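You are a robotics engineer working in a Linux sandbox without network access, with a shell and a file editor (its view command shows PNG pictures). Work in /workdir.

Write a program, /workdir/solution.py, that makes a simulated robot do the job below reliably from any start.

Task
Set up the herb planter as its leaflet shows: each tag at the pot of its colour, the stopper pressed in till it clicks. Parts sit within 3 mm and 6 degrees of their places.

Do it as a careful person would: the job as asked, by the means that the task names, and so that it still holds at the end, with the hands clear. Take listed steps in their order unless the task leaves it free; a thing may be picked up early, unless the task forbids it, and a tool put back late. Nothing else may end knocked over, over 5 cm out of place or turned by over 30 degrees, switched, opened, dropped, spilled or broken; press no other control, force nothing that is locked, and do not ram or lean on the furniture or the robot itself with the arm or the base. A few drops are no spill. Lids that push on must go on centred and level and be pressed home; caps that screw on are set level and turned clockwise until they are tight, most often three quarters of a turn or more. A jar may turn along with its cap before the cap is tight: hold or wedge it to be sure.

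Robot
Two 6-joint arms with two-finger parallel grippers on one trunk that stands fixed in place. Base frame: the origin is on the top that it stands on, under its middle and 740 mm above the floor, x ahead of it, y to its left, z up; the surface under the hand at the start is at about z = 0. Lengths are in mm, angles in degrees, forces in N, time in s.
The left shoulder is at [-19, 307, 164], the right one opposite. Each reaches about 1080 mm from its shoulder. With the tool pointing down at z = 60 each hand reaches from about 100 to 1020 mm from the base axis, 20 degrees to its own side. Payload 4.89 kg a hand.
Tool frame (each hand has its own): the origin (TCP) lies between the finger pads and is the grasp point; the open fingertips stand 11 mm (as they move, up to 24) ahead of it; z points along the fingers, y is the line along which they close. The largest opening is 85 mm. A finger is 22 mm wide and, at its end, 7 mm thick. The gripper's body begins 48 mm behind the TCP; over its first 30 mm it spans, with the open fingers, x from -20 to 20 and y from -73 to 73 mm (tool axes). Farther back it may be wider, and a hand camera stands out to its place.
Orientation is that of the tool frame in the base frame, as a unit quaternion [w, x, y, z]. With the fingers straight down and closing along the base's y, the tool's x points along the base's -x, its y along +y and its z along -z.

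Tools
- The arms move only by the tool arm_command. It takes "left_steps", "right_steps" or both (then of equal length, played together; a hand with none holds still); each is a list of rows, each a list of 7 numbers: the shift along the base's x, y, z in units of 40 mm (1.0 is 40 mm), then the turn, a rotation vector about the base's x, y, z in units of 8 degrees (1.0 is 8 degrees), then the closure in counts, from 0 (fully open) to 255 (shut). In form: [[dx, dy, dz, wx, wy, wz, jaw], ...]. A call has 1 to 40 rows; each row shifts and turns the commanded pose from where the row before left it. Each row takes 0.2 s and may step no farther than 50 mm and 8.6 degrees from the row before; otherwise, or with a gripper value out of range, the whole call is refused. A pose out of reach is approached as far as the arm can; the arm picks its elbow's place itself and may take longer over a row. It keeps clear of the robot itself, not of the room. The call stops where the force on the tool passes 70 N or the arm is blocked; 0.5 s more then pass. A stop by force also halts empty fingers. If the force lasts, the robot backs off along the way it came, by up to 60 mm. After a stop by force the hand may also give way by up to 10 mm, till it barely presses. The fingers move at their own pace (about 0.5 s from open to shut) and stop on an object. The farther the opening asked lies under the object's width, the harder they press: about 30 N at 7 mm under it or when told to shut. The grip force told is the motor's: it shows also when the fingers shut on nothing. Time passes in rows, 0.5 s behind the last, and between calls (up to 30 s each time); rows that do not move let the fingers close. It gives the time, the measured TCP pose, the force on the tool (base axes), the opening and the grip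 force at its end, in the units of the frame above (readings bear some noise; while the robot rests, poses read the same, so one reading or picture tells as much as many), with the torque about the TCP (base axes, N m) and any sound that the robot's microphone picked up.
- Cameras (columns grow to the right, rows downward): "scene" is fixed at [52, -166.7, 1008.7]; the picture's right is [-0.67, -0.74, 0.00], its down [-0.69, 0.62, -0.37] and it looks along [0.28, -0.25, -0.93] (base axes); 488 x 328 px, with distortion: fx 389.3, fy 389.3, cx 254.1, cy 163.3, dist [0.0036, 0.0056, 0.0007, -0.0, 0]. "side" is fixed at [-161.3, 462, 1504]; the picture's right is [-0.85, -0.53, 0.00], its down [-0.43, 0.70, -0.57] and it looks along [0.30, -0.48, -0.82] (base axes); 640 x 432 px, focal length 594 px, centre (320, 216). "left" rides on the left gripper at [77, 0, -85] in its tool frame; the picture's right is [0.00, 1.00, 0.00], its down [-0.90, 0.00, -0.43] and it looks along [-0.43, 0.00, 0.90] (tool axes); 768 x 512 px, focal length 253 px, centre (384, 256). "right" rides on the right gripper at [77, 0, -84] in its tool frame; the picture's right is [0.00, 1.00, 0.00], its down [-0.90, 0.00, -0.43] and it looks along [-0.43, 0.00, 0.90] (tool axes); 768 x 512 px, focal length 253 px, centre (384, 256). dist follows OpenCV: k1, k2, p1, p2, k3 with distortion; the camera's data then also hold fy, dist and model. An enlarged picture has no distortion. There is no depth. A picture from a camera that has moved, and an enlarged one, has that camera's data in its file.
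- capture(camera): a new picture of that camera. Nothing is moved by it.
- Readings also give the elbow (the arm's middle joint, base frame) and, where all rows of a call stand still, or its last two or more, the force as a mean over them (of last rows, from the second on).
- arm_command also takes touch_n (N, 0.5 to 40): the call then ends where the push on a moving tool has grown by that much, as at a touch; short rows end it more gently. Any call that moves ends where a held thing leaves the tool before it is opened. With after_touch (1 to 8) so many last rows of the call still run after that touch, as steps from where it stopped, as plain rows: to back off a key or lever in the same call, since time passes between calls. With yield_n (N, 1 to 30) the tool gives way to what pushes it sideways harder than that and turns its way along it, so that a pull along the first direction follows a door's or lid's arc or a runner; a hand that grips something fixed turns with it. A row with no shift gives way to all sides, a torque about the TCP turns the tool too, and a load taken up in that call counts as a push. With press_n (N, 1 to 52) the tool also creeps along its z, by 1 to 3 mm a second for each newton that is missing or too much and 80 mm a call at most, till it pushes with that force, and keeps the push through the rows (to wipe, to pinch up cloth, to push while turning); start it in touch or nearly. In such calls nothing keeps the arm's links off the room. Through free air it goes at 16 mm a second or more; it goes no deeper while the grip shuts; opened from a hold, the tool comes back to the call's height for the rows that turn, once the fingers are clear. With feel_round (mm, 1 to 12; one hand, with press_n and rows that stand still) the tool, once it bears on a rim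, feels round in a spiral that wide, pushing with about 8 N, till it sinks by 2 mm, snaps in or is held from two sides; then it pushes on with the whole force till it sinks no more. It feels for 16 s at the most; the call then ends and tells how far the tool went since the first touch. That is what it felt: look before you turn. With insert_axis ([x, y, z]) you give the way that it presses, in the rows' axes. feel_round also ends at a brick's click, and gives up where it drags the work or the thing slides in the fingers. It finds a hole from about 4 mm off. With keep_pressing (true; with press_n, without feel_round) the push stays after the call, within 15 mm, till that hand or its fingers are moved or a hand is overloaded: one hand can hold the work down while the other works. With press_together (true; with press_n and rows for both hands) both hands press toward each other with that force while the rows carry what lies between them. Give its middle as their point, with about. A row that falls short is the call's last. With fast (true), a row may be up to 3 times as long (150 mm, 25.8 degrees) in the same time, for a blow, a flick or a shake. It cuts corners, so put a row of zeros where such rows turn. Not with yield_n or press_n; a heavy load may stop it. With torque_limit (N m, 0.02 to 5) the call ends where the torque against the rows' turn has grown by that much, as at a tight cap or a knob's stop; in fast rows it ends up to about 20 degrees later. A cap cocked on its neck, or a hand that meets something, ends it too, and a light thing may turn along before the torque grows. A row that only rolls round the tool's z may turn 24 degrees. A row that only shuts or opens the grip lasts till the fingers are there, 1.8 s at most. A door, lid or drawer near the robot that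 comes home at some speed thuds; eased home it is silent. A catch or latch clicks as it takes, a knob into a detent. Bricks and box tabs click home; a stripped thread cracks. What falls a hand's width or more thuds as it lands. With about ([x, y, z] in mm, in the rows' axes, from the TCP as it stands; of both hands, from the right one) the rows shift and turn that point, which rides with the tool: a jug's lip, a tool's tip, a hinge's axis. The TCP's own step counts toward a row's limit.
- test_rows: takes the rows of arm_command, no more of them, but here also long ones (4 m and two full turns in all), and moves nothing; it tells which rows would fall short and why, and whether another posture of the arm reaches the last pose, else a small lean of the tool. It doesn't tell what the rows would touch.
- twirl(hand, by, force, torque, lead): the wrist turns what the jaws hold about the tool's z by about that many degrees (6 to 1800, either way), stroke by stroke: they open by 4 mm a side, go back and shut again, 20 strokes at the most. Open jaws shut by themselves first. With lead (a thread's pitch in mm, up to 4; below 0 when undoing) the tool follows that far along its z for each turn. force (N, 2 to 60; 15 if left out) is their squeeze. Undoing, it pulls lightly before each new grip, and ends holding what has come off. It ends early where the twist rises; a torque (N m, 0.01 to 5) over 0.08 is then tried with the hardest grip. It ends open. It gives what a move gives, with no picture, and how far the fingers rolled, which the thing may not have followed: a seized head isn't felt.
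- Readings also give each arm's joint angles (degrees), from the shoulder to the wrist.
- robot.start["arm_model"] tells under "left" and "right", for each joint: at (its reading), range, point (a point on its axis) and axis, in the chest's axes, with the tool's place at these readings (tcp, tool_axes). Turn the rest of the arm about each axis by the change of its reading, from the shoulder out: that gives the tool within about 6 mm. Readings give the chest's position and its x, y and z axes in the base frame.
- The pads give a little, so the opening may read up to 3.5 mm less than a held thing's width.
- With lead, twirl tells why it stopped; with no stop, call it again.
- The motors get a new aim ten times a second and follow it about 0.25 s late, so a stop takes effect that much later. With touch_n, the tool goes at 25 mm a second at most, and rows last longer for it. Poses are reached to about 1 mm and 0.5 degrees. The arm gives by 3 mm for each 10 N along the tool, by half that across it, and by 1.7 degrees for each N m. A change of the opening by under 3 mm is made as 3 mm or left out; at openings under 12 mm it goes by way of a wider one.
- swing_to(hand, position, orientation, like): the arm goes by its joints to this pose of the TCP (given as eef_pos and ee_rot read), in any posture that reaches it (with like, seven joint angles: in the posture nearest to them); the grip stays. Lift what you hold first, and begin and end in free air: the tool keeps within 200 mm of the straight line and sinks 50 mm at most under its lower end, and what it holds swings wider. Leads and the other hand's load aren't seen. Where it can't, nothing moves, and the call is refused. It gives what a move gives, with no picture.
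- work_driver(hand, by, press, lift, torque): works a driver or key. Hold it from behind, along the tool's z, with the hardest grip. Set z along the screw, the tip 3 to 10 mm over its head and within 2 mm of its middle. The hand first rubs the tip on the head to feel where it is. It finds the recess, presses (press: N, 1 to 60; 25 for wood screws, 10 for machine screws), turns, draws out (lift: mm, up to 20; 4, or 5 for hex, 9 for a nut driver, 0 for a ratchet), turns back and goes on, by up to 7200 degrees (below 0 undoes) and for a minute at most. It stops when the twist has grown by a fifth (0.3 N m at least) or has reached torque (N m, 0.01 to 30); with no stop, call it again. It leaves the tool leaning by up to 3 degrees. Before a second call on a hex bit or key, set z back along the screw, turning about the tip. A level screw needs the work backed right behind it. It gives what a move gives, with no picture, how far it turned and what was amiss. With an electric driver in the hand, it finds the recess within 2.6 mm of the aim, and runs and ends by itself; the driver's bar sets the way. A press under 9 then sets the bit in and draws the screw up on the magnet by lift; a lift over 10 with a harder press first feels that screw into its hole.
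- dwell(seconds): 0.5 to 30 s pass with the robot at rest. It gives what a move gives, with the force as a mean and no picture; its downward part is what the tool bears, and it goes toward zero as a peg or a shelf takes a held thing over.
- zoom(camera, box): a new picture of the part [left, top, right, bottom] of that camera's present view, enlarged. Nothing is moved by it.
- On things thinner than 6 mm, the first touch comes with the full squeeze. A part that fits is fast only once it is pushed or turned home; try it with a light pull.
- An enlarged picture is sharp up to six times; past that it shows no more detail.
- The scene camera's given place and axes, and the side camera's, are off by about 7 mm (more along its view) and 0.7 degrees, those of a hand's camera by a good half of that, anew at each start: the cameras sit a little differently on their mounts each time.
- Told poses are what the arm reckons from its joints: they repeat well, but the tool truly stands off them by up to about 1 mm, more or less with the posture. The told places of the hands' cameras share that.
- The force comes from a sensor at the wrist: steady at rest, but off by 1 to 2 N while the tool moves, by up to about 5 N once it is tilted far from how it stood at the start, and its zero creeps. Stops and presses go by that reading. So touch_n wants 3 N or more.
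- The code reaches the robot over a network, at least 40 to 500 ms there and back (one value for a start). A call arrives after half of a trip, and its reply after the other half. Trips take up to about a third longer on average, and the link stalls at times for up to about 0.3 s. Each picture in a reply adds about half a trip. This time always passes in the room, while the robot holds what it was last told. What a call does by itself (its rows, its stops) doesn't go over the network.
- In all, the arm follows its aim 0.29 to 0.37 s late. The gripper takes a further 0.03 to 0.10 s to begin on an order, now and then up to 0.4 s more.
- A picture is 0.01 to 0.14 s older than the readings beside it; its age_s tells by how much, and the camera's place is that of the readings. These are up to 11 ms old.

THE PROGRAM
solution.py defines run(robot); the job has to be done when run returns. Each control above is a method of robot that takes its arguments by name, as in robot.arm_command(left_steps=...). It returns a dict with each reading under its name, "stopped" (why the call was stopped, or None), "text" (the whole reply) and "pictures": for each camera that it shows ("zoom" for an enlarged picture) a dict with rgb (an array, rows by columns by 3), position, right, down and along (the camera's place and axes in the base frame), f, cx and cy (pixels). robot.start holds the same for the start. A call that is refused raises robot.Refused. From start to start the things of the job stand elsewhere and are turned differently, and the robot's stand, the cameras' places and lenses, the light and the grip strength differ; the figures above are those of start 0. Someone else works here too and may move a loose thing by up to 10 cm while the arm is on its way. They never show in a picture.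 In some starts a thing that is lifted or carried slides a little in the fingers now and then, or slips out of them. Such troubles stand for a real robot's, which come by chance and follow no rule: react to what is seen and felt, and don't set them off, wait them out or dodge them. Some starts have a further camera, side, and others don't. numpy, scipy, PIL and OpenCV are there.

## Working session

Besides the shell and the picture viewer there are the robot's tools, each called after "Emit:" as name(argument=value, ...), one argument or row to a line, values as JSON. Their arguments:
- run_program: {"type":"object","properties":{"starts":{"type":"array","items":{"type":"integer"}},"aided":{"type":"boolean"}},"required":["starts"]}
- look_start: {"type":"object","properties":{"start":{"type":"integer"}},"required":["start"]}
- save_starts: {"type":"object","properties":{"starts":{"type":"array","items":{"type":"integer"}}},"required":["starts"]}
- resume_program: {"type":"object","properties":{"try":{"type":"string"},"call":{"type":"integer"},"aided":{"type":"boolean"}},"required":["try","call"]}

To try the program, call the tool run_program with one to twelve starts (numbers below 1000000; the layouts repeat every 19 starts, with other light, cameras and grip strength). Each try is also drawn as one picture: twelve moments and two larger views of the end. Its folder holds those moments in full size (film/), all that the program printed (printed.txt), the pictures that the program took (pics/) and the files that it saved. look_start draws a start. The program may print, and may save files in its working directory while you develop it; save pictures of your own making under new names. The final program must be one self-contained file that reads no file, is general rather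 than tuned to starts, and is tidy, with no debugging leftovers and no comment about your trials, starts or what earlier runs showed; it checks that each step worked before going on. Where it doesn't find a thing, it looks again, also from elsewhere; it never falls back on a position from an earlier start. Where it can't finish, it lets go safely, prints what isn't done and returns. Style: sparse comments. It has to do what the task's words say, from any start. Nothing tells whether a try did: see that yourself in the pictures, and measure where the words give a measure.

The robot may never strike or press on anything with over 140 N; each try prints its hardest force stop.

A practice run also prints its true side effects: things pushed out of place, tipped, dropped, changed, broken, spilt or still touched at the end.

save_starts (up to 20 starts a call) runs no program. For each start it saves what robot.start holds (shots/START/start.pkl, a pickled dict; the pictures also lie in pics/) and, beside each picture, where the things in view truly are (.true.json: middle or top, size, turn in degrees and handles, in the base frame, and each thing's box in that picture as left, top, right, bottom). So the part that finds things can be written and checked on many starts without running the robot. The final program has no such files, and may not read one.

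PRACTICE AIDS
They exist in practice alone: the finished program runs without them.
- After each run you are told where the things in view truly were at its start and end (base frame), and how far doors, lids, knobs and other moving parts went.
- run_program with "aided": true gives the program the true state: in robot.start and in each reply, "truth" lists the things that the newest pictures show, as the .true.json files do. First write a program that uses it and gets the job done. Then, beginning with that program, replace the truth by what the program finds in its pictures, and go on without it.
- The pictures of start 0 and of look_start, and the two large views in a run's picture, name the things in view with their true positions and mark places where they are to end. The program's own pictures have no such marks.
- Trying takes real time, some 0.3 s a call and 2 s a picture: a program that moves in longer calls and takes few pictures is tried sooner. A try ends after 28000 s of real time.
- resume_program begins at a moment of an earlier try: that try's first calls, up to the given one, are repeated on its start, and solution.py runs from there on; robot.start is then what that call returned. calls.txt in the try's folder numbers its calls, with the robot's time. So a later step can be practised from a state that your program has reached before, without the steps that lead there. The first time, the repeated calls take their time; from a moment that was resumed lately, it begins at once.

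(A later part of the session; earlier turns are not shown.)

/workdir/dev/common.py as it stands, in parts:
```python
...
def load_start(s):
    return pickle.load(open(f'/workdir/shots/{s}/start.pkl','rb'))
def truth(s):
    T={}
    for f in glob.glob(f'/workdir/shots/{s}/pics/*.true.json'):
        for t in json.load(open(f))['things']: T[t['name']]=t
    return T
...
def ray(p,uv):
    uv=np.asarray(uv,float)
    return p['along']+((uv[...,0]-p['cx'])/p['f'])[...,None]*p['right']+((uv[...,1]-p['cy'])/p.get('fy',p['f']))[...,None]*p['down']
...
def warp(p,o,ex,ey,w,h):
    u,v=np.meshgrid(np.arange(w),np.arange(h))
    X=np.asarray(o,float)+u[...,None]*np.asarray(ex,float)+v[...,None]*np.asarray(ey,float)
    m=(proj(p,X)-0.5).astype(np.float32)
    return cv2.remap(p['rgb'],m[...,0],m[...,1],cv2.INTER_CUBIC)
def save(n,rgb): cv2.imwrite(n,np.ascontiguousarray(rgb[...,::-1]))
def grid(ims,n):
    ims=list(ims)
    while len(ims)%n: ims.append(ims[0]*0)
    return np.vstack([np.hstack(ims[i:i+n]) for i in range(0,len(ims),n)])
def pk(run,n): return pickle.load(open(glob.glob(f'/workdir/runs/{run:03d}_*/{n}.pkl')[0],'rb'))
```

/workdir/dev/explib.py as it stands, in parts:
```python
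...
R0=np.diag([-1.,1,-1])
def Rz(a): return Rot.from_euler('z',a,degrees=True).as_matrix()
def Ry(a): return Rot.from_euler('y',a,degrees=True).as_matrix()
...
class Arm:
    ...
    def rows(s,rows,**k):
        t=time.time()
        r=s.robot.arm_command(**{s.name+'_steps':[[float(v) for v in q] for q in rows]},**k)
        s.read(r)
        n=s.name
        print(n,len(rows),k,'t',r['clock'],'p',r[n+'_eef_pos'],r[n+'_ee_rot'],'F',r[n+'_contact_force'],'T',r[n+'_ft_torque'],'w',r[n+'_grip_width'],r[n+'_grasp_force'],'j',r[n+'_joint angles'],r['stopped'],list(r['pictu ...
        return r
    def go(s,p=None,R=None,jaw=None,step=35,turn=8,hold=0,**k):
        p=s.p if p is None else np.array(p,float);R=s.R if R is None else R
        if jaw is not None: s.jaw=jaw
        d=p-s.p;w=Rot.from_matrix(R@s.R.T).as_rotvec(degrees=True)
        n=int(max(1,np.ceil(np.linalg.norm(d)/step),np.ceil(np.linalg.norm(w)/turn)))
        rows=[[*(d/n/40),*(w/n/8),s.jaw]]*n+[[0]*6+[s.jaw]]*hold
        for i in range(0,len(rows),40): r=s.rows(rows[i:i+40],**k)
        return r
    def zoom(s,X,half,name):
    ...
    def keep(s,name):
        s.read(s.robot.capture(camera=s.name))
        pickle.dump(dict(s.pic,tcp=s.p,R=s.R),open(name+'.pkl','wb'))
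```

View /tmp/a.png

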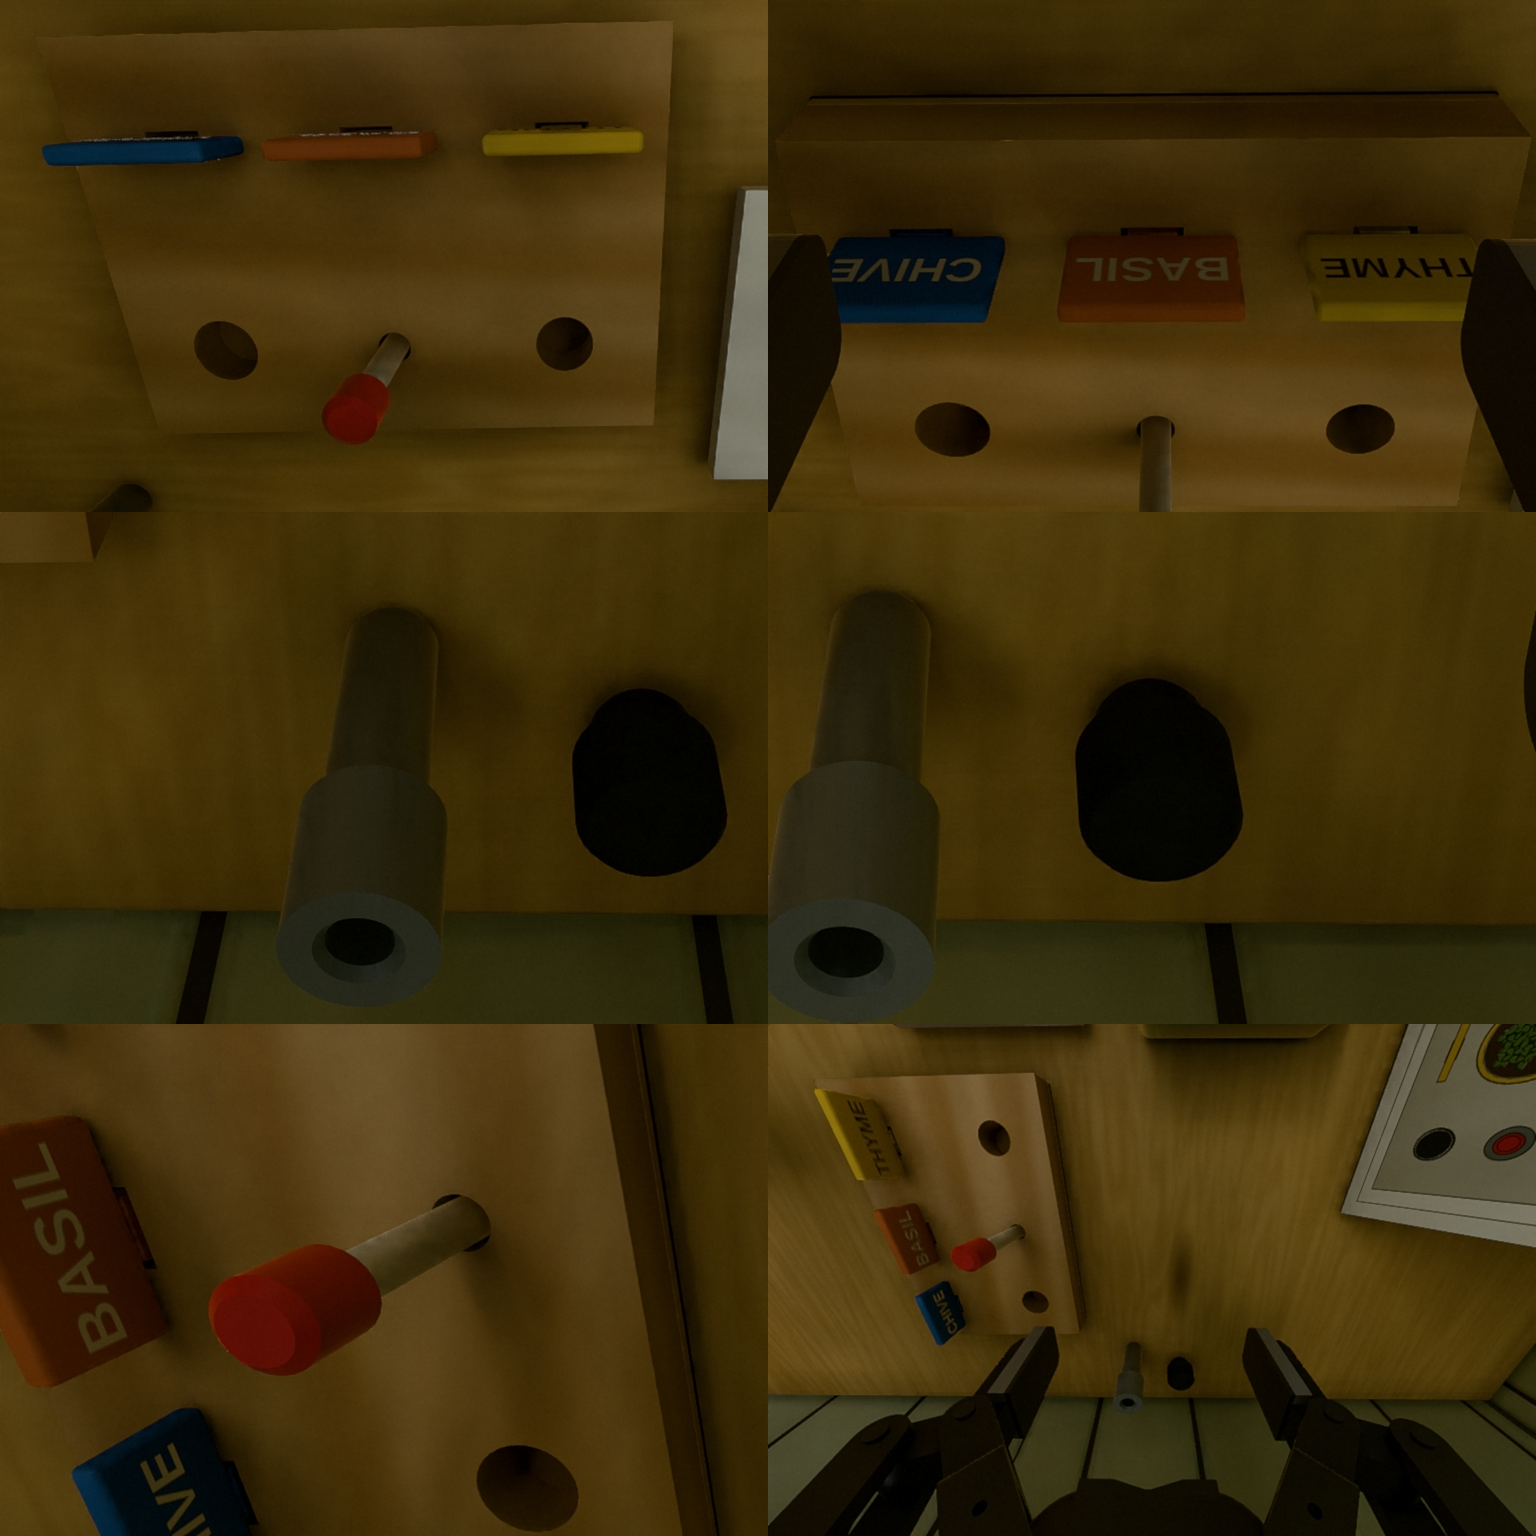

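View /tmp/b.png

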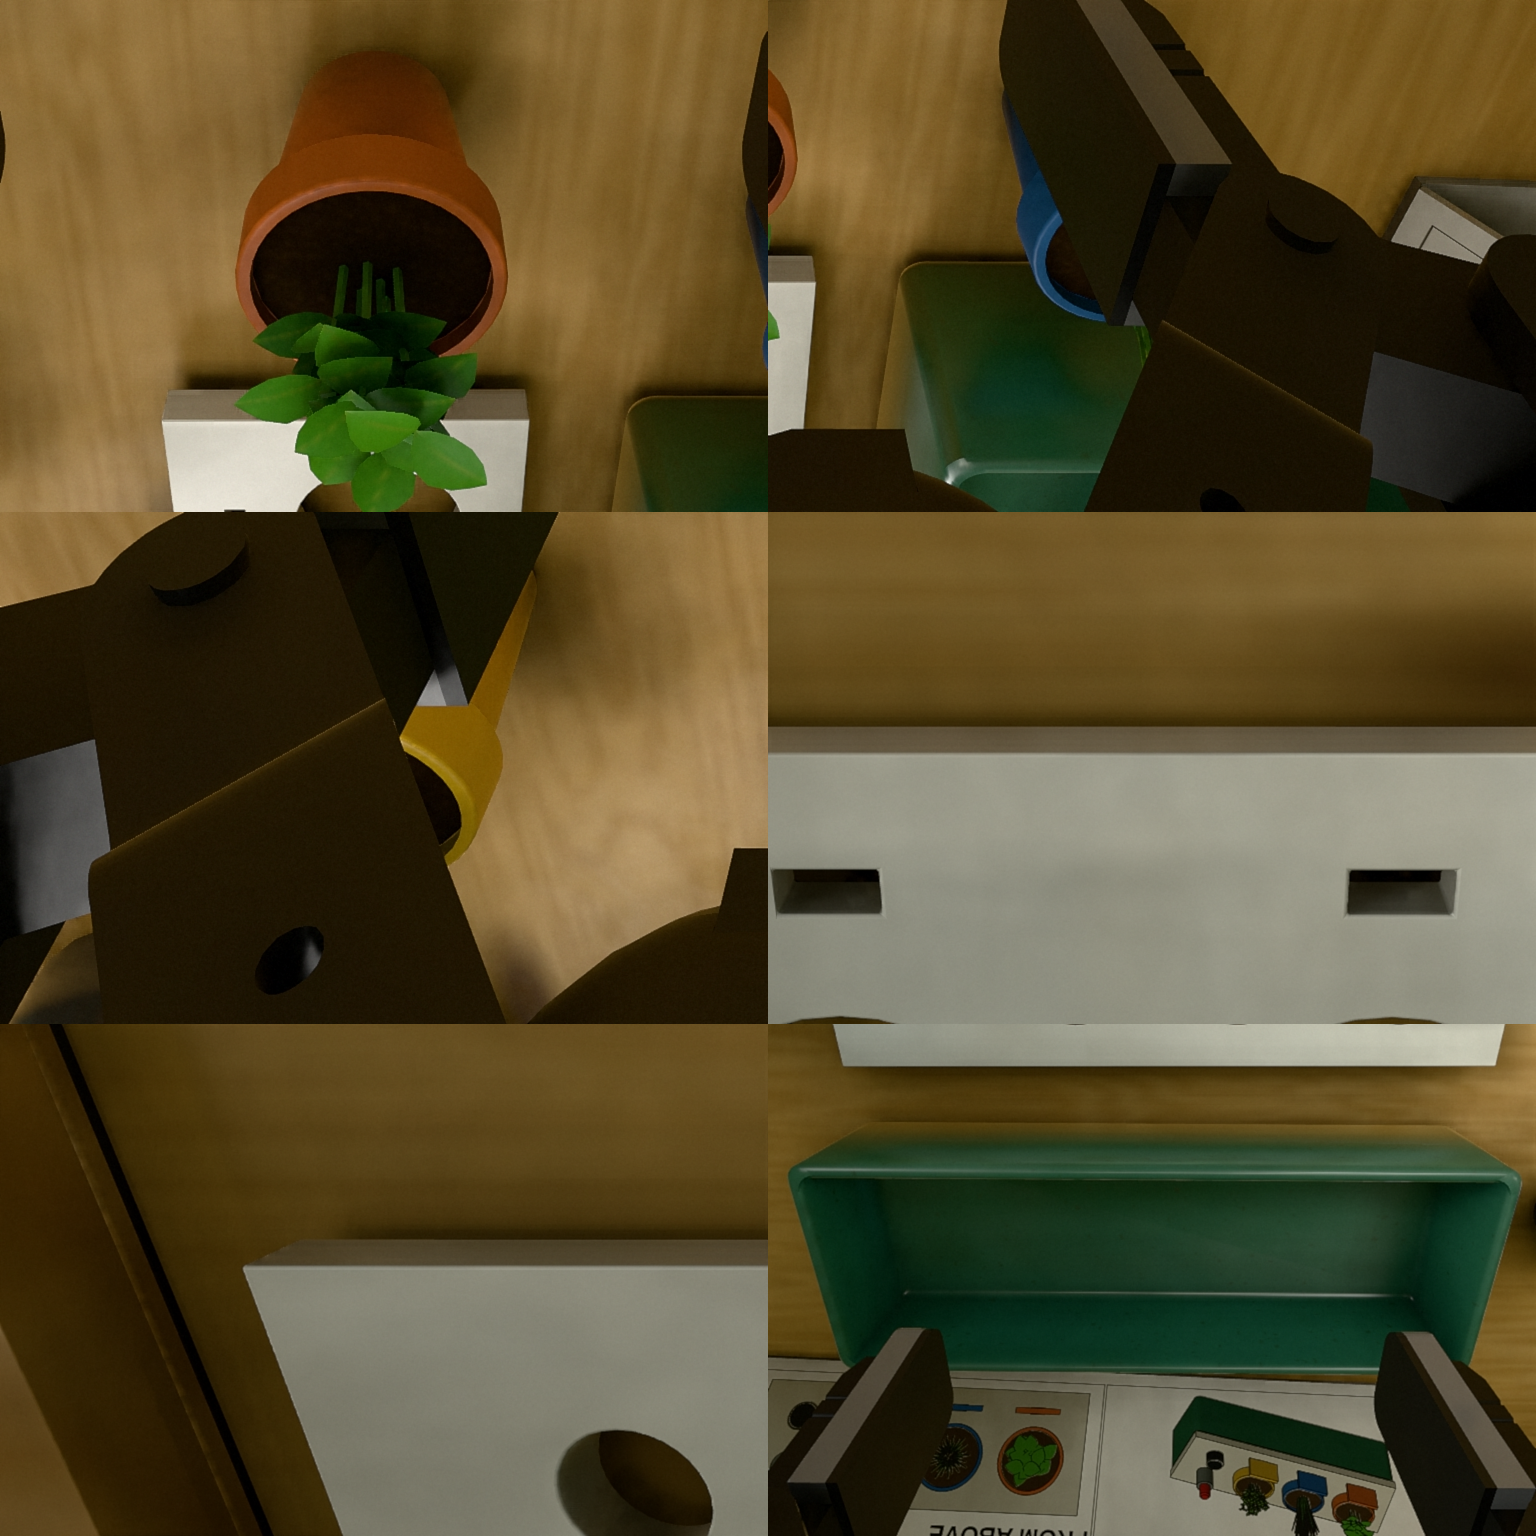

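```bash
cd /workdir/dev; python3 -c "
from common import *
ims=[]
for n in ['d1z','d3z','d4z']:
    p=pk(4,n if n!='d1z' else 'd1')
    im=warp(p,[302+60,-355+160,17],[0,-.2,0],[-.2,0,0],1600,600)
    for i in range(0,1600,50): im[:,i]=im[:,i]//2+np.array([100,0,0],np.uint8)
    for i in range(0,600,50): im[i]=im[i]//2+np.array([100,0,0],np.uint8)
    ims.append(im)
save('/tmp/a.png',np.vstack(ims))
for n in ['d0','d1','d3','d4','h2','p0','p1']:
    p=pk(4,n);R=p['R'];print(n,R.T@(p['position']-p['tcp']),R.T@p['right'],R.T@p['along'],p['f'],p['cx'],p['cy'])
"
```

```text
d0 [ 76.86684767   0.53315233 -83.3476663 ] [ 0.0010024  0.9999976 -0.002198 ] [-0.43330333  0.00250333  0.90123199] 253.2 384.0 256.0
d1 [ 76.9   0.9 -83. ] [1.e-03 1.e+00 2.e-04] [-4.319e-01  3.000e-04  9.019e-01] 253.2 384.0 256.0
d3 [ 76.18144633  -0.26282543 -83.20924323] [ 3.12563686e-03  1.00000483e+00 -1.59130944e-04] [-0.42991556  0.00148838  0.90282085] 253.2 384.0 256.0
d4 [ 7.77471050e+01 -5.28949982e-02 -8.33311758e+01] [ 0.00129608  0.99999608 -0.00304878] [-0.42917081  0.00342919  0.90332279] 253.2 384.0 256.0
h2 [ 77.51924856   0.36313318 -83.19119087] [-6.72537489e-04  1.00000730e+00  2.82616802e-04] [-4.29582895e-01 -6.08937972e-04  9.02995917e-01] 253.2 384.0 256.0
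p0 [ 76.73109274   0.55363109 -84.05363109] [ 9.91956016e-05  1.00000220e+00 -4.02199196e-04] [-4.30297275e-01  4.37602725e-04  9.02662397e-01] 253.2 384.0 256.0
p1 [ 7.70938491e+01  1.02214906e-02 -8.37572583e+01] [ 0.00252818  1.00000039 -0.00137375] [-0.43058572  0.00222622  0.90258318] 253.2 384.0 256.0
```

View /tmp/a.png

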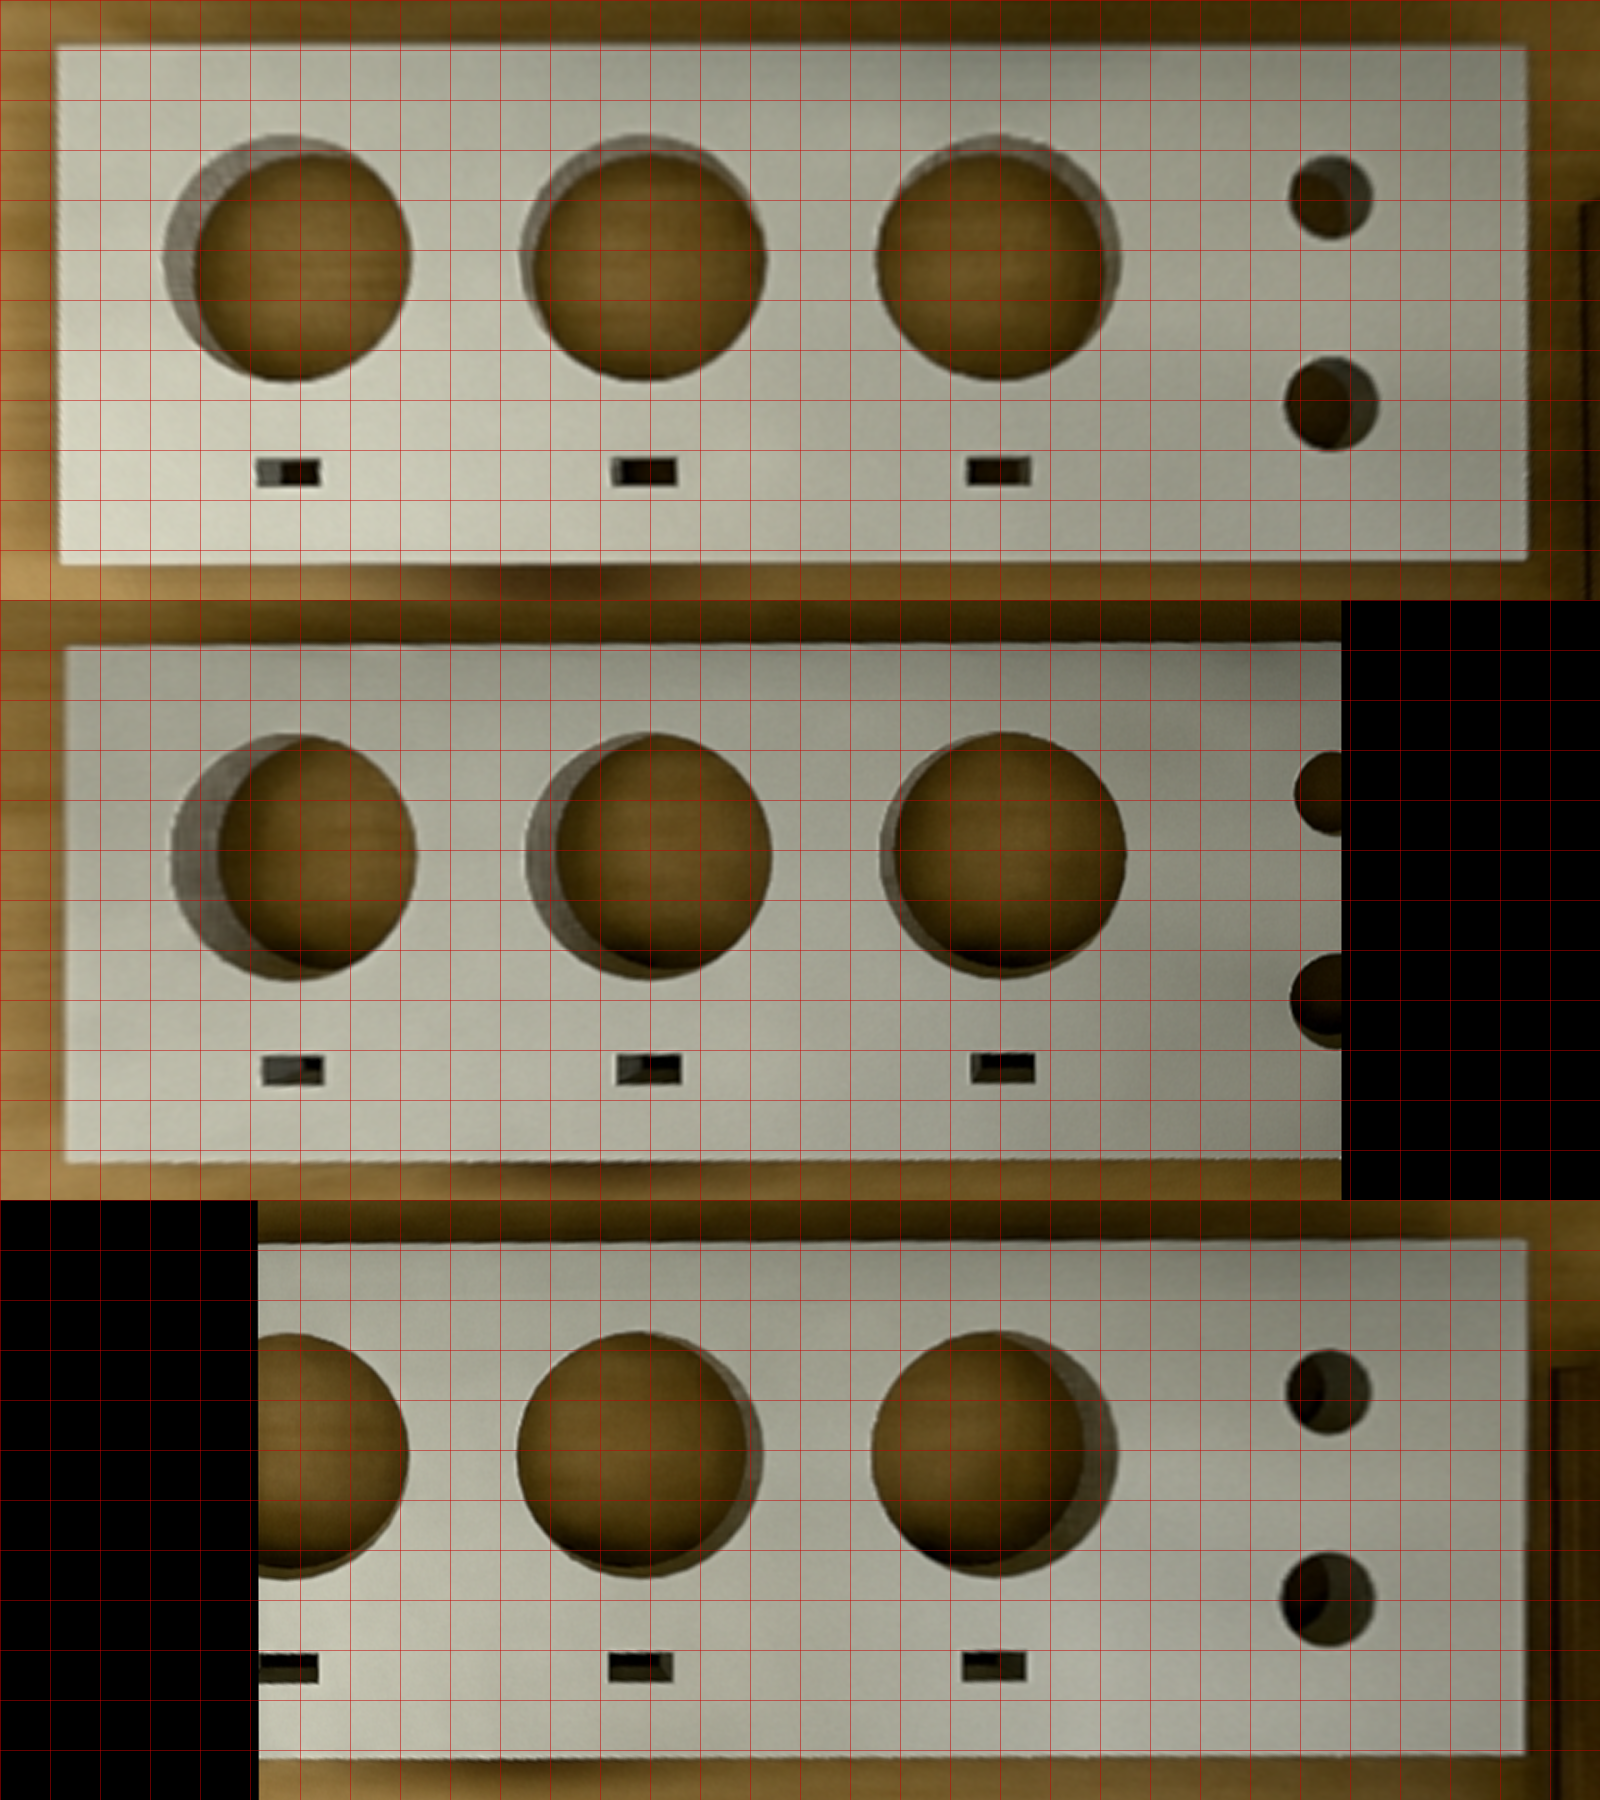

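```bash
cd /workdir/dev; python3 -c "
from common import *
for s in range(19):
    d=load_start(s)
    print(s,[(k,round(p['f'],1),p['rgb'].shape[:2],'dist' in p, np.round(p['position']).tolist() if k in('scene','side') else '') for k,p in d['pictures'].items()])
ims=[cv2.resize(load_start(s)['pictures']['side']['rgb'],(640,432)) for s in range(19)]
save('/tmp/a.png',grid(ims[:9],3));save('/tmp/b.png',grid(ims[9:18],3))
"
```

```text
0 [('scene', 389.3, (328, 488), True, [52.0, -167.0, 1009.0]), ('right', 253.2, (512, 768), False, ''), ('left', 253.2, (512, 768), False, ''), ('side', 593.5, (432, 640), False, [-161.0, 462.0, 1504.0])]
1 [('scene', 450.8, (328, 488), True, [-128.0, 20.0, 1402.0]), ('right', 253.2, (512, 768), False, ''), ('left', 253.2, (512, 768), False, ''), ('side', 593.5, (432, 640), False, [347.0, 575.0, 646.0])]
2 [('scene', 218.1, (328, 488), True, [-102.0, -26.0, 834.0]), ('right', 253.2, (512, 768), False, ''), ('left', 253.2, (512, 768), False, ''), ('side', 576.3, (432, 640), False, [511.0, 512.0, 645.0])]
3 [('scene', 450.8, (328, 488), True, [-115.0, -141.0, 1391.0]), ('right', 253.2, (512, 768), False, ''), ('left', 253.2, (512, 768), False, ''), ('side', 552.8, (432, 640), False, [413.0, 605.0, 641.0])]
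4 [('scene', 347.0, (328, 488), True, [10.0, -139.0, 1038.0]), ('right', 253.2, (512, 768), False, ''), ('left', 253.2, (512, 768), False, ''), ('side', 593.5, (432, 640), False, [-262.0, 458.0, 1084.0])]
5 [('scene', 450.8, (328, 488), True, [535.0, -147.0, 1364.0]), ('right', 253.2, (512, 768), False, ''), ('left', 253.2, (512, 768), False, ''), ('side', 593.5, (432, 640), False, [24.0, -298.0, 1027.0])]
6 [('scene', 438.1, (328, 488), True, [36.0, 55.0, 1025.0]), ('right', 253.2, (512, 768), False, ''), ('left', 253.2, (512, 768), False, ''), ('side', 593.5, (432, 640), False, [-100.0, 918.0, 1371.0])]
7 [('scene', 353.8, (328, 488), True, [453.0, -508.0, 1065.0]), ('right', 253.2, (512, 768), False, ''), ('left', 253.2, (512, 768), False, ''), ('side', 593.5, (432, 640), False, [-125.0, -184.0, 1396.0])]
8 [('scene', 420.4, (328, 488), True, [92.0, -19.0, 1037.0]), ('right', 253.2, (512, 768), False, ''), ('left', 253.2, (512, 768), False, ''), ('side', 593.5, (432, 640), False, [-324.0, 869.0, 1285.0])]
9 [('scene', 450.8, (328, 488), True, [13.0, -98.0, 1109.0]), ('right', 253.2, (512, 768), False, ''), ('left', 253.2, (512, 768), False, ''), ('side', 593.5, (432, 640), False, [32.0, 683.0, 669.0])]
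10 [('scene', 395.6, (328, 488), True, [79.0, -252.0, 1018.0]), ('right', 253.2, (512, 768), False, ''), ('left', 253.2, (512, 768), False, ''), ('side', 593.5, (432, 640), False, [-222.0, 284.0, 1154.0])]
11 [('scene', 383.3, (328, 488), True, [28.0, 81.0, 983.0]), ('right', 253.2, (512, 768), False, ''), ('left', 253.2, (512, 768), False, ''), ('side', 593.5, (432, 640), False, [570.0, 419.0, 736.0])]
12 [('scene', 435.7, (328, 488), True, [83.0, -219.0, 1054.0]), ('right', 253.2, (512, 768), False, ''), ('left', 253.2, (512, 768), False, ''), ('side', 593.5, (432, 640), False, [244.0, 538.0, 646.0])]
13 [('scene', 450.8, (328, 488), True, [-181.0, -2.0, 1381.0]), ('right', 253.2, (512, 768), False, ''), ('left', 253.2, (512, 768), False, ''), ('side', 516.5, (432, 640), False, [180.0, 636.0, 703.0])]
14 [('scene', 316.2, (328, 488), True, [49.0, -94.0, 1062.0]), ('right', 253.2, (512, 768), False, ''), ('left', 253.2, (512, 768), False, ''), ('side', 593.5, (432, 640), False, [250.0, 685.0, 1037.0])]
15 [('scene', 373.2, (328, 488), True, [40.0, 123.0, 977.0]), ('right', 253.2, (512, 768), False, ''), ('left', 253.2, (512, 768), False, ''), ('side', 593.5, (432, 640), False, [158.0, 842.0, 863.0])]
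16 [('scene', 447.9, (328, 488), True, [-23.0, 42.0, 1038.0]), ('right', 253.2, (512, 768), False, ''), ('left', 253.2, (512, 768), False, ''), ('side', 593.5, (432, 640), False, [215.0, 596.0, 745.0])]
17 [('scene', 450.8, (328, 488), True, [-68.0, 64.0, 1036.0]), ('right', 253.2, (512, 768), False, ''), ('left', 253.2, (512, 768), False, ''), ('side', 593.5, (432, 640), False, [-467.0, 740.0, 1452.0])]
18 [('scene', 391.1, (328, 488), True, [366.0, -443.0, 1055.0]), ('right', 253.2, (512, 768), False, ''), ('left', 253.2, (512, 768), False, ''), ('side', 593.5, (432, 640), False, [175.0, 611.0, 332.0])]
```

View /tmp/a.png

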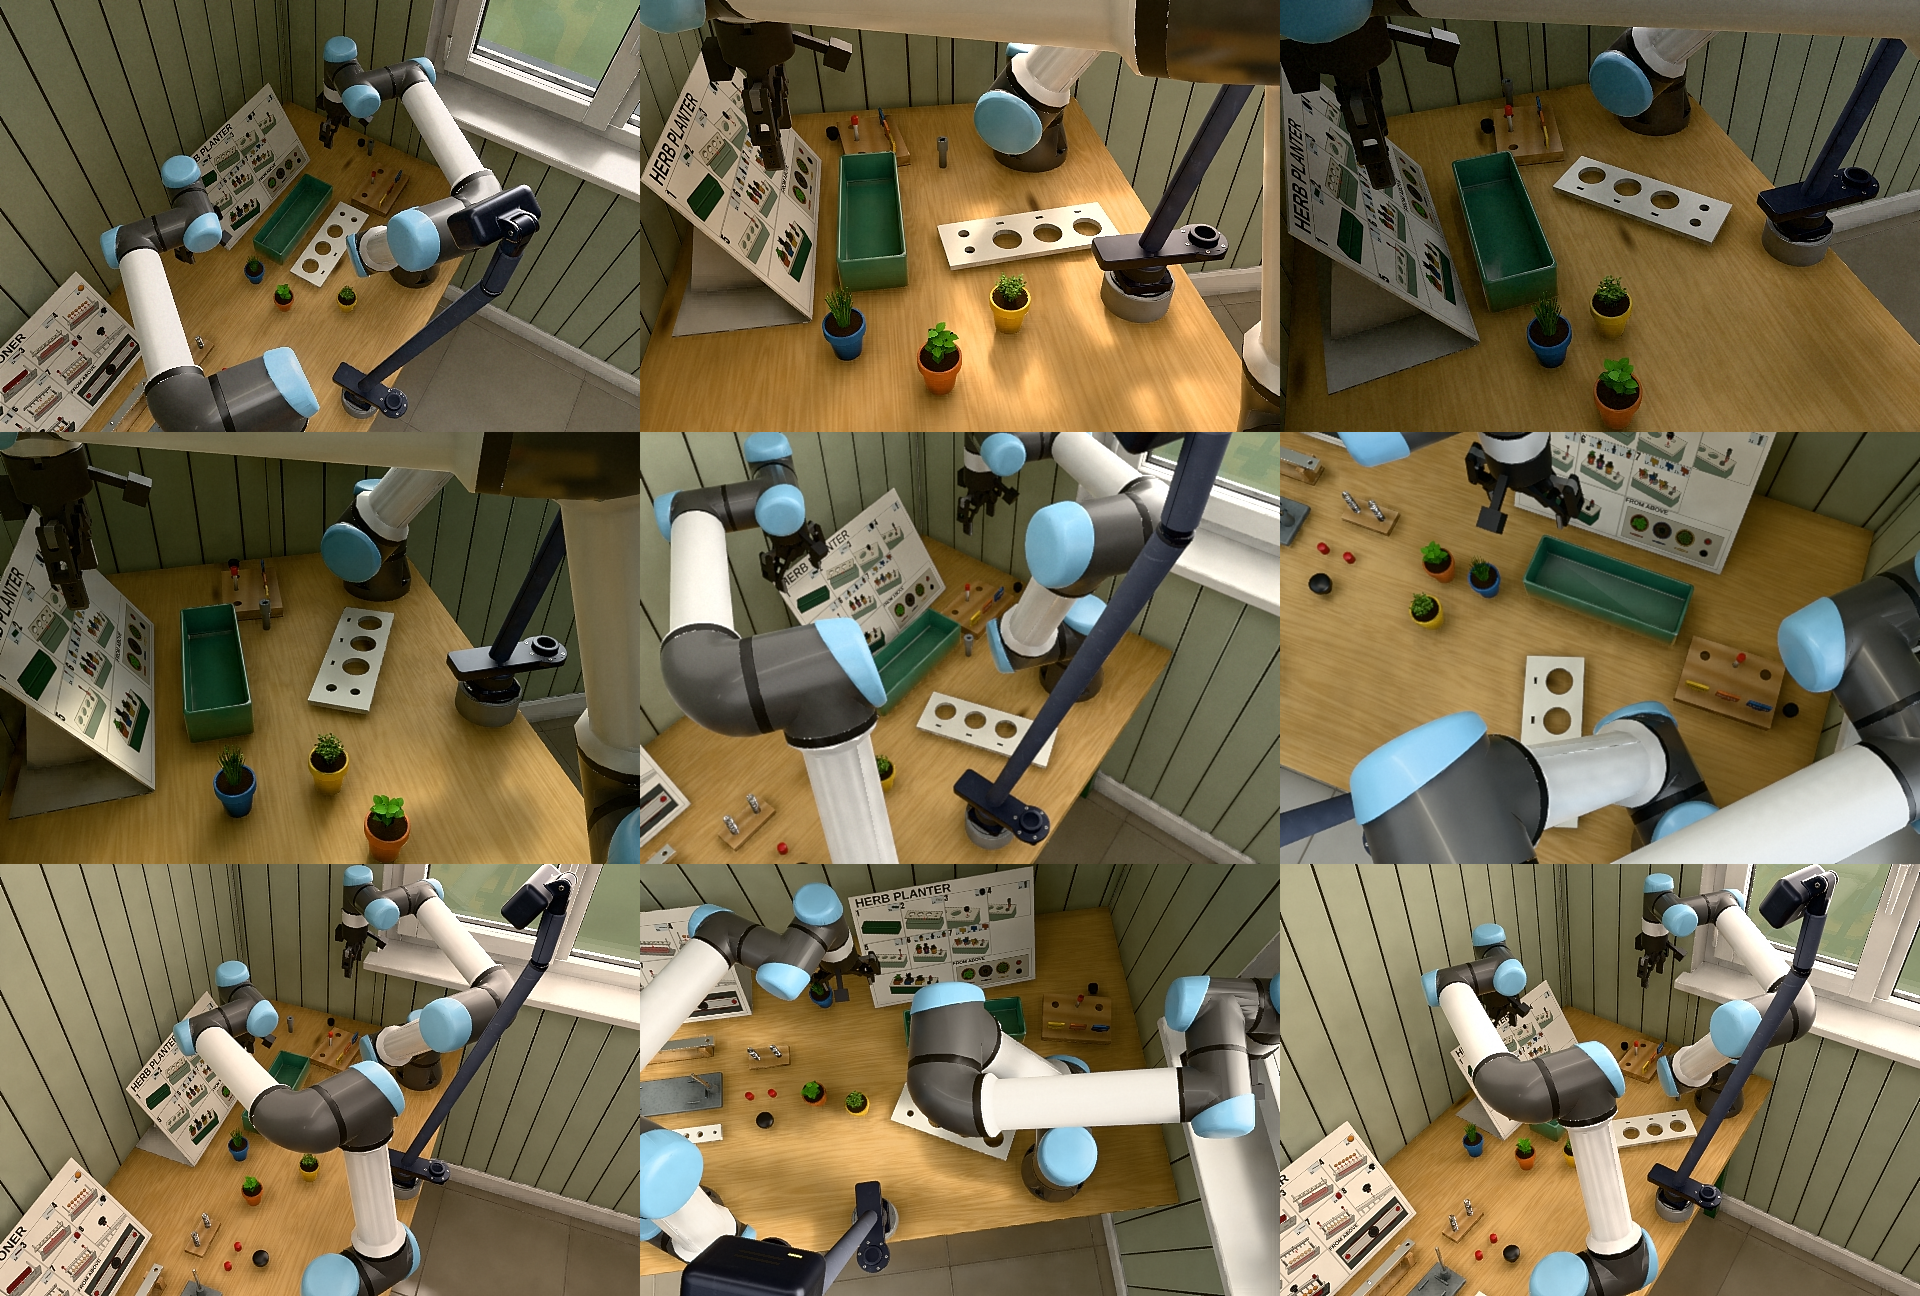

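```bash
cd /workdir/dev; python3 -c "
from common import *
def tri(obs):
    A=np.zeros((3,3));b=np.zeros(3)
    for o,d in obs:
        d=d/np.linalg.norm(d);M=np.eye(3)-np.outer(d,d);A+=M;b+=M@o
    X=np.linalg.solve(A,b)
    return X,[round(np.linalg.norm(np.cross(X-o,d/np.linalg.norm(d))),1) for o,d in obs]
def ob(s,cam,uv):
    p=load_start(s)['pictures'][cam];t=np.array(truth(s)['planter tank']['centre'],float);t[2]=0
    return p['position']-t,ray(p,uv)
k=768/660
print('sill top corner',tri([ob(6,'right',(224*k,230*k)),ob(7,'right',((1013-660)*k,310*k)),ob(8,'right',((1528-1320)*k,190*k)),ob(9,'right',(268*k,(572-440)*k)),ob(10,'right',((845-660)*k,(566-440)*k)),ob(6,'side',(364,952-864)),ob(8,'side',(1678-1280,975-864))]))
print('sill wall end',tri([ob(6,'right',(112*k,232*k)),ob(8,'right',((1423-1320)*k,192*k)),ob(9,'right',(113*k,(574-440)*k))]))
for s,uv in [(6,(283*k,323*k)),(8,((1603-1320)*k,315*k)),(9,(296*k,(755-440)*k)),(10,((938-660)*k,(757-440)*k)),(6,(242*k,0)),(10,((895-660)*k,0))]:
    o,d=ob(s,'right',uv);print(s,o+d*(-o[2]/d[2]))
"
```

```text
sill top corner (array([-136.86703321, -375.22137108,  299.76728287]), [np.float64(8.0), np.float64(12.9), np.float64(9.2), np.float64(3.7), np.float64(9.2), np.float64(19.5), np.float64(16.9)])
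sill wall end (array([-132.09411003, -451.90277716,  278.80118373]), [np.float64(1.6), np.float64(1.5), np.float64(1.1)])
6 [ 298.1068137  -435.32992529    0.        ]
8 [ 306.4858636  -422.45570513    0.        ]
9 [ 307.07160825 -433.82866997    0.        ]
10 [ 309.07715019 -443.18577442    0.        ]
6 [-346.51630985 -432.61623716    0.        ]
10 [-276.04067185 -439.27535461    0.        ]
```

```bash
cd /workdir; cat dev/explib.py > solution.py; cat >> solution.py <<'EOF'
def run(robot):
    A=Arm(robot,'right');B=Arm(robot,'left')
    A.go([380,-330,200],R0)
    B.go([380,0,250],R0)
    B.go([380,-20,250],Rz(-90)@R0)
    # camera looks along -y
    B.go([380,-80,180],Rz(-90)@Ry(-64.5)@R0)
    B.keep('g0');B.zoom([370,-330,270],110,'g0z')
    A.go(R=Rz(90)@R0);B.zoom([380,-330,270],110,'g1z')
    for j in (60,120,180,255):
        A.go(jaw=j,hold=4);B.zoom([380,-330,250],90,f'gj{j}');A.keep(f'own{j}')
    A.go(jaw=0,hold=4);A.keep('own0')
    for d in (0.1,0.2,0.2,0.5,0.5,-0.3,-0.3,1,1,-1,0,0):
        A.rows([[d/40,0,0,0,0,0,0]])
        r=robot.dwell(seconds=0.5);print('   dwell',d,r['right_eef_pos'],r['right_ee_rot'],r['right_contact_force'])
    r=robot.test_rows(right_steps=[[-4,0,-2,0,0,0,0],[-1,0,0,0,0,0,0],[-1,0,0,0,0,0,0]]);print(r)
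    r=robot.test_rows(right_steps=[[1,0,0,0,0,0,0]]);print(r)
EOF
```

```text
(no output)
```

Emit:
run_program(
  starts=[0],
)

```text
start 0: the program ran to its end; ended at 59 s after 48 calls; force stops 0; side effects: none; picture: runs/005_start0/film.png
truly, at the start (base frame, mm): planter deck middle [302.0, -355.0, 9.0], turned -90.0 degrees; orange basil pot middle [309.0, -116.0, 46.0], turned -33.0 degrees; orange basil tag middle [238.0, -611.0, 27.0], turned -89.0 degrees; blue chive pot middle [426.0, -145.0, 57.0], turned -35.0 degrees; blue chive tag middle [239.0, -666.0, 27.0], turned -89.0 degrees; yellow thyme pot middle [162.0, -204.0, 44.0], turned -142.0 degrees; yellow thyme tag middle [237.0, -556.0, 27.0], turned -89.0 degrees; gauge tube middle [374.0, -727.0, 31.0], turned 70.0 degrees; gauge float middle [300.0, -609.0, 41.0], turned -89.0 degrees; filler stopper middle [417.0, -746.0, 12.0], turned 95.0 degrees; return spring middle [428.0, 103.0, 40.0], turned -90.0 degrees; return spring middle [428.0, 157.0, 40.0], turned -90.0 degrees; planter tank middle [433.0, -360.0, 34.0], turned -90.0 degrees; spring holder middle [428.0, 130.0, 16.0], turned -90.0 degrees; planter parts holder middle [270.0, -610.0, 12.0], turned -89.0 degrees; post cap middle [333.0, 125.0, 10.0], turned -90.0 degrees
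truly, at the end (base frame, mm): planter deck middle [302.0, -355.0, 9.0], turned -90.0 degrees; orange basil pot middle [309.0, -116.0, 46.0], turned -33.0 degrees; orange basil tag middle [238.0, -611.0, 27.0], turned -89.0 degrees; blue chive pot middle [426.0, -145.0, 57.0], turned -35.0 degrees; blue chive tag middle [239.0, -666.0, 27.0], turned -89.0 degrees; yellow thyme pot middle [162.0, -204.0, 44.0], turned -142.0 degrees; yellow thyme tag middle [237.0, -556.0, 27.0], turned -89.0 degrees; gauge tube middle [374.0, -727.0, 31.0], turned 70.0 degrees; gauge float middle [300.0, -609.0, 41.0], turned -89.0 degrees; filler stopper middle [417.0, -746.0, 12.0], turned 95.0 degrees; planter tank middle [433.0, -360.0, 34.0], turned -90.0 degrees; return spring middle [428.0, 103.0, 40.0], turned -90.0 degrees; post cap middle [333.0, 125.0, 10.0], turned -90.0 degrees; herb planter leaflet middle [632.0, -394.0, 133.0], turned -93.0 degrees; spring holder middle [428.0, 130.0, 16.0], turned -90.0 degrees; return spring middle [428.0, 157.0, 40.0], turned -90.0 degrees
 [-8.0, -23.6, 0.0, 130.2, 106.4, 89.9, -97.8] None [] rt 0.8
   dwell 0.5 [380.8, -329.7, 199.3] [0.0, -0.706, 0.708, 0.001] [0.1, -0.4, -0.5]
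right 1 {} t 42.4 p [380.8, -329.7, 199.3] [0.0, -0.706, 0.708, 0.001] F [-0.1, -0.5, -0.5] T [0.07, -0.01, 0.0] w 85.1 0.0 j [-8.0, -23.6, 0.0, 130.2, 106.4, 89.9, -97.8] None [] rt 0.8
   dwell -0.3 [380.8, -329.7, 199.3] [0.0, -0.706, 0.708, 0.001] [-0.1, -0.4, -0.6]
right 1 {} t 45.0 p [380.8, -329.7, 199.3] [0.0, -0.706, 0.708, 0.001] F [0.0, -0.3, -0.6] T [0.05, -0.02, 0.0] w 85.1 0.0 j [-8.0, -23.6, 0.0, 130.2, 106.4, 89.9, -97.8] None [] rt 1.1
   dwell -0.3 [380.8, -329.7, 199.3] [0.0, -0.706, 0.708, 0.001] [0.0, -0.4, -0.5]
right 1 {} t 47.4 p [381.4, -330.3, 199.3] [0.0, -0.706, 0.708, 0.001] F [-0.1, -0.3, -0.5] T [0.04, -0.01, 0.0] w 85.1 0.0 j [-8.1, -23.5, 0.0, 130.1, 106.5, 89.9, -97.9] None [] rt 0.7
   dwell 1 [381.4, -330.3, 199.3] [0.0, -0.706, 0.708, 0.001] [-0.2, -0.2, -0.2]
right 1 {} t 49.8 p [383.1, -330.3, 199.4] [0.0, -0.706, 0.708, 0.001] F [0.1, 0.4, 0.0] T [-0.07, 0.02, 0.0] w 85.1 0.1 j [-8.1, -23.2, 0.0, 130.0, 106.6, 89.9, -97.8] None [] rt 0.8
   dwell 1 [383.0, -330.3, 199.4] [0.0, -0.706, 0.708, 0.001] [0.1, 0.5, 0.2]
right 1 {} t 52.2 p [381.6, -330.2, 200.3] [0.0, -0.706, 0.708, 0.001] F [0.0, 0.0, -0.2] T [-0.01, 0.0, -0.01] w 85.1 0.1 j [-8.1, -23.6, 0.0, 130.0, 106.3, 89.9, -97.9] None [] rt 0.9
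   dwell -1 [381.6, -330.2, 200.3] [0.0, -0.706, 0.708, 0.001] [0.3, 0.0, -0.3]
right 1 {} t 54.7 p [381.6, -330.2, 200.3] [0.0, -0.706, 0.708, 0.001] F [0.2, -0.1, -0.1] T [0.02, 0.03, -0.01] w 85.1 0.0 j [-8.1, -23.6, 0.0, 130.0, 106.3, 89.9, -97.9] None [] rt 0.8
   dwell 0 [381.6, -330.2, 200.3] [0.0, -0.706, 0.708, 0.001] [0.1, -0.2, -0.2]
right 1 {} t 57.1 p [381.6, -330.2, 200.3] [0.0, -0.706, 0.708, 0.001] F [0.3, -0.1, -0.1] T [0.01, 0.05, -0.01] w 85.1 0.0 j [-8.1, -23.6, 0.0, 130.0, 106.3, 89.9, -97.9] None [] rt 1.1
   dwell 0 [381.6, -330.2, 200.3] [0.0, -0.706, 0.708, 0.001] [0.2, -0.1, -0.3]
{'stopped': None, 'text': "right hand would fall short: row 1, 2, 3 (row 1: the arm would meet the robot's body; short by 34.0 mm and 0.0 degrees; no clear posture reaches the last pose from here)", 'right hand would fall short': "row 1, 2, 3 (row 1: the arm would meet the robot's body; short by 34.0 mm and 0.0 degrees; no clear posture reaches the last pose from here)", 'pictures': {}}
{'stopped': None, 'text': 'every row is in reach', 'every row is in reach': '', 'pictures': {}}
```

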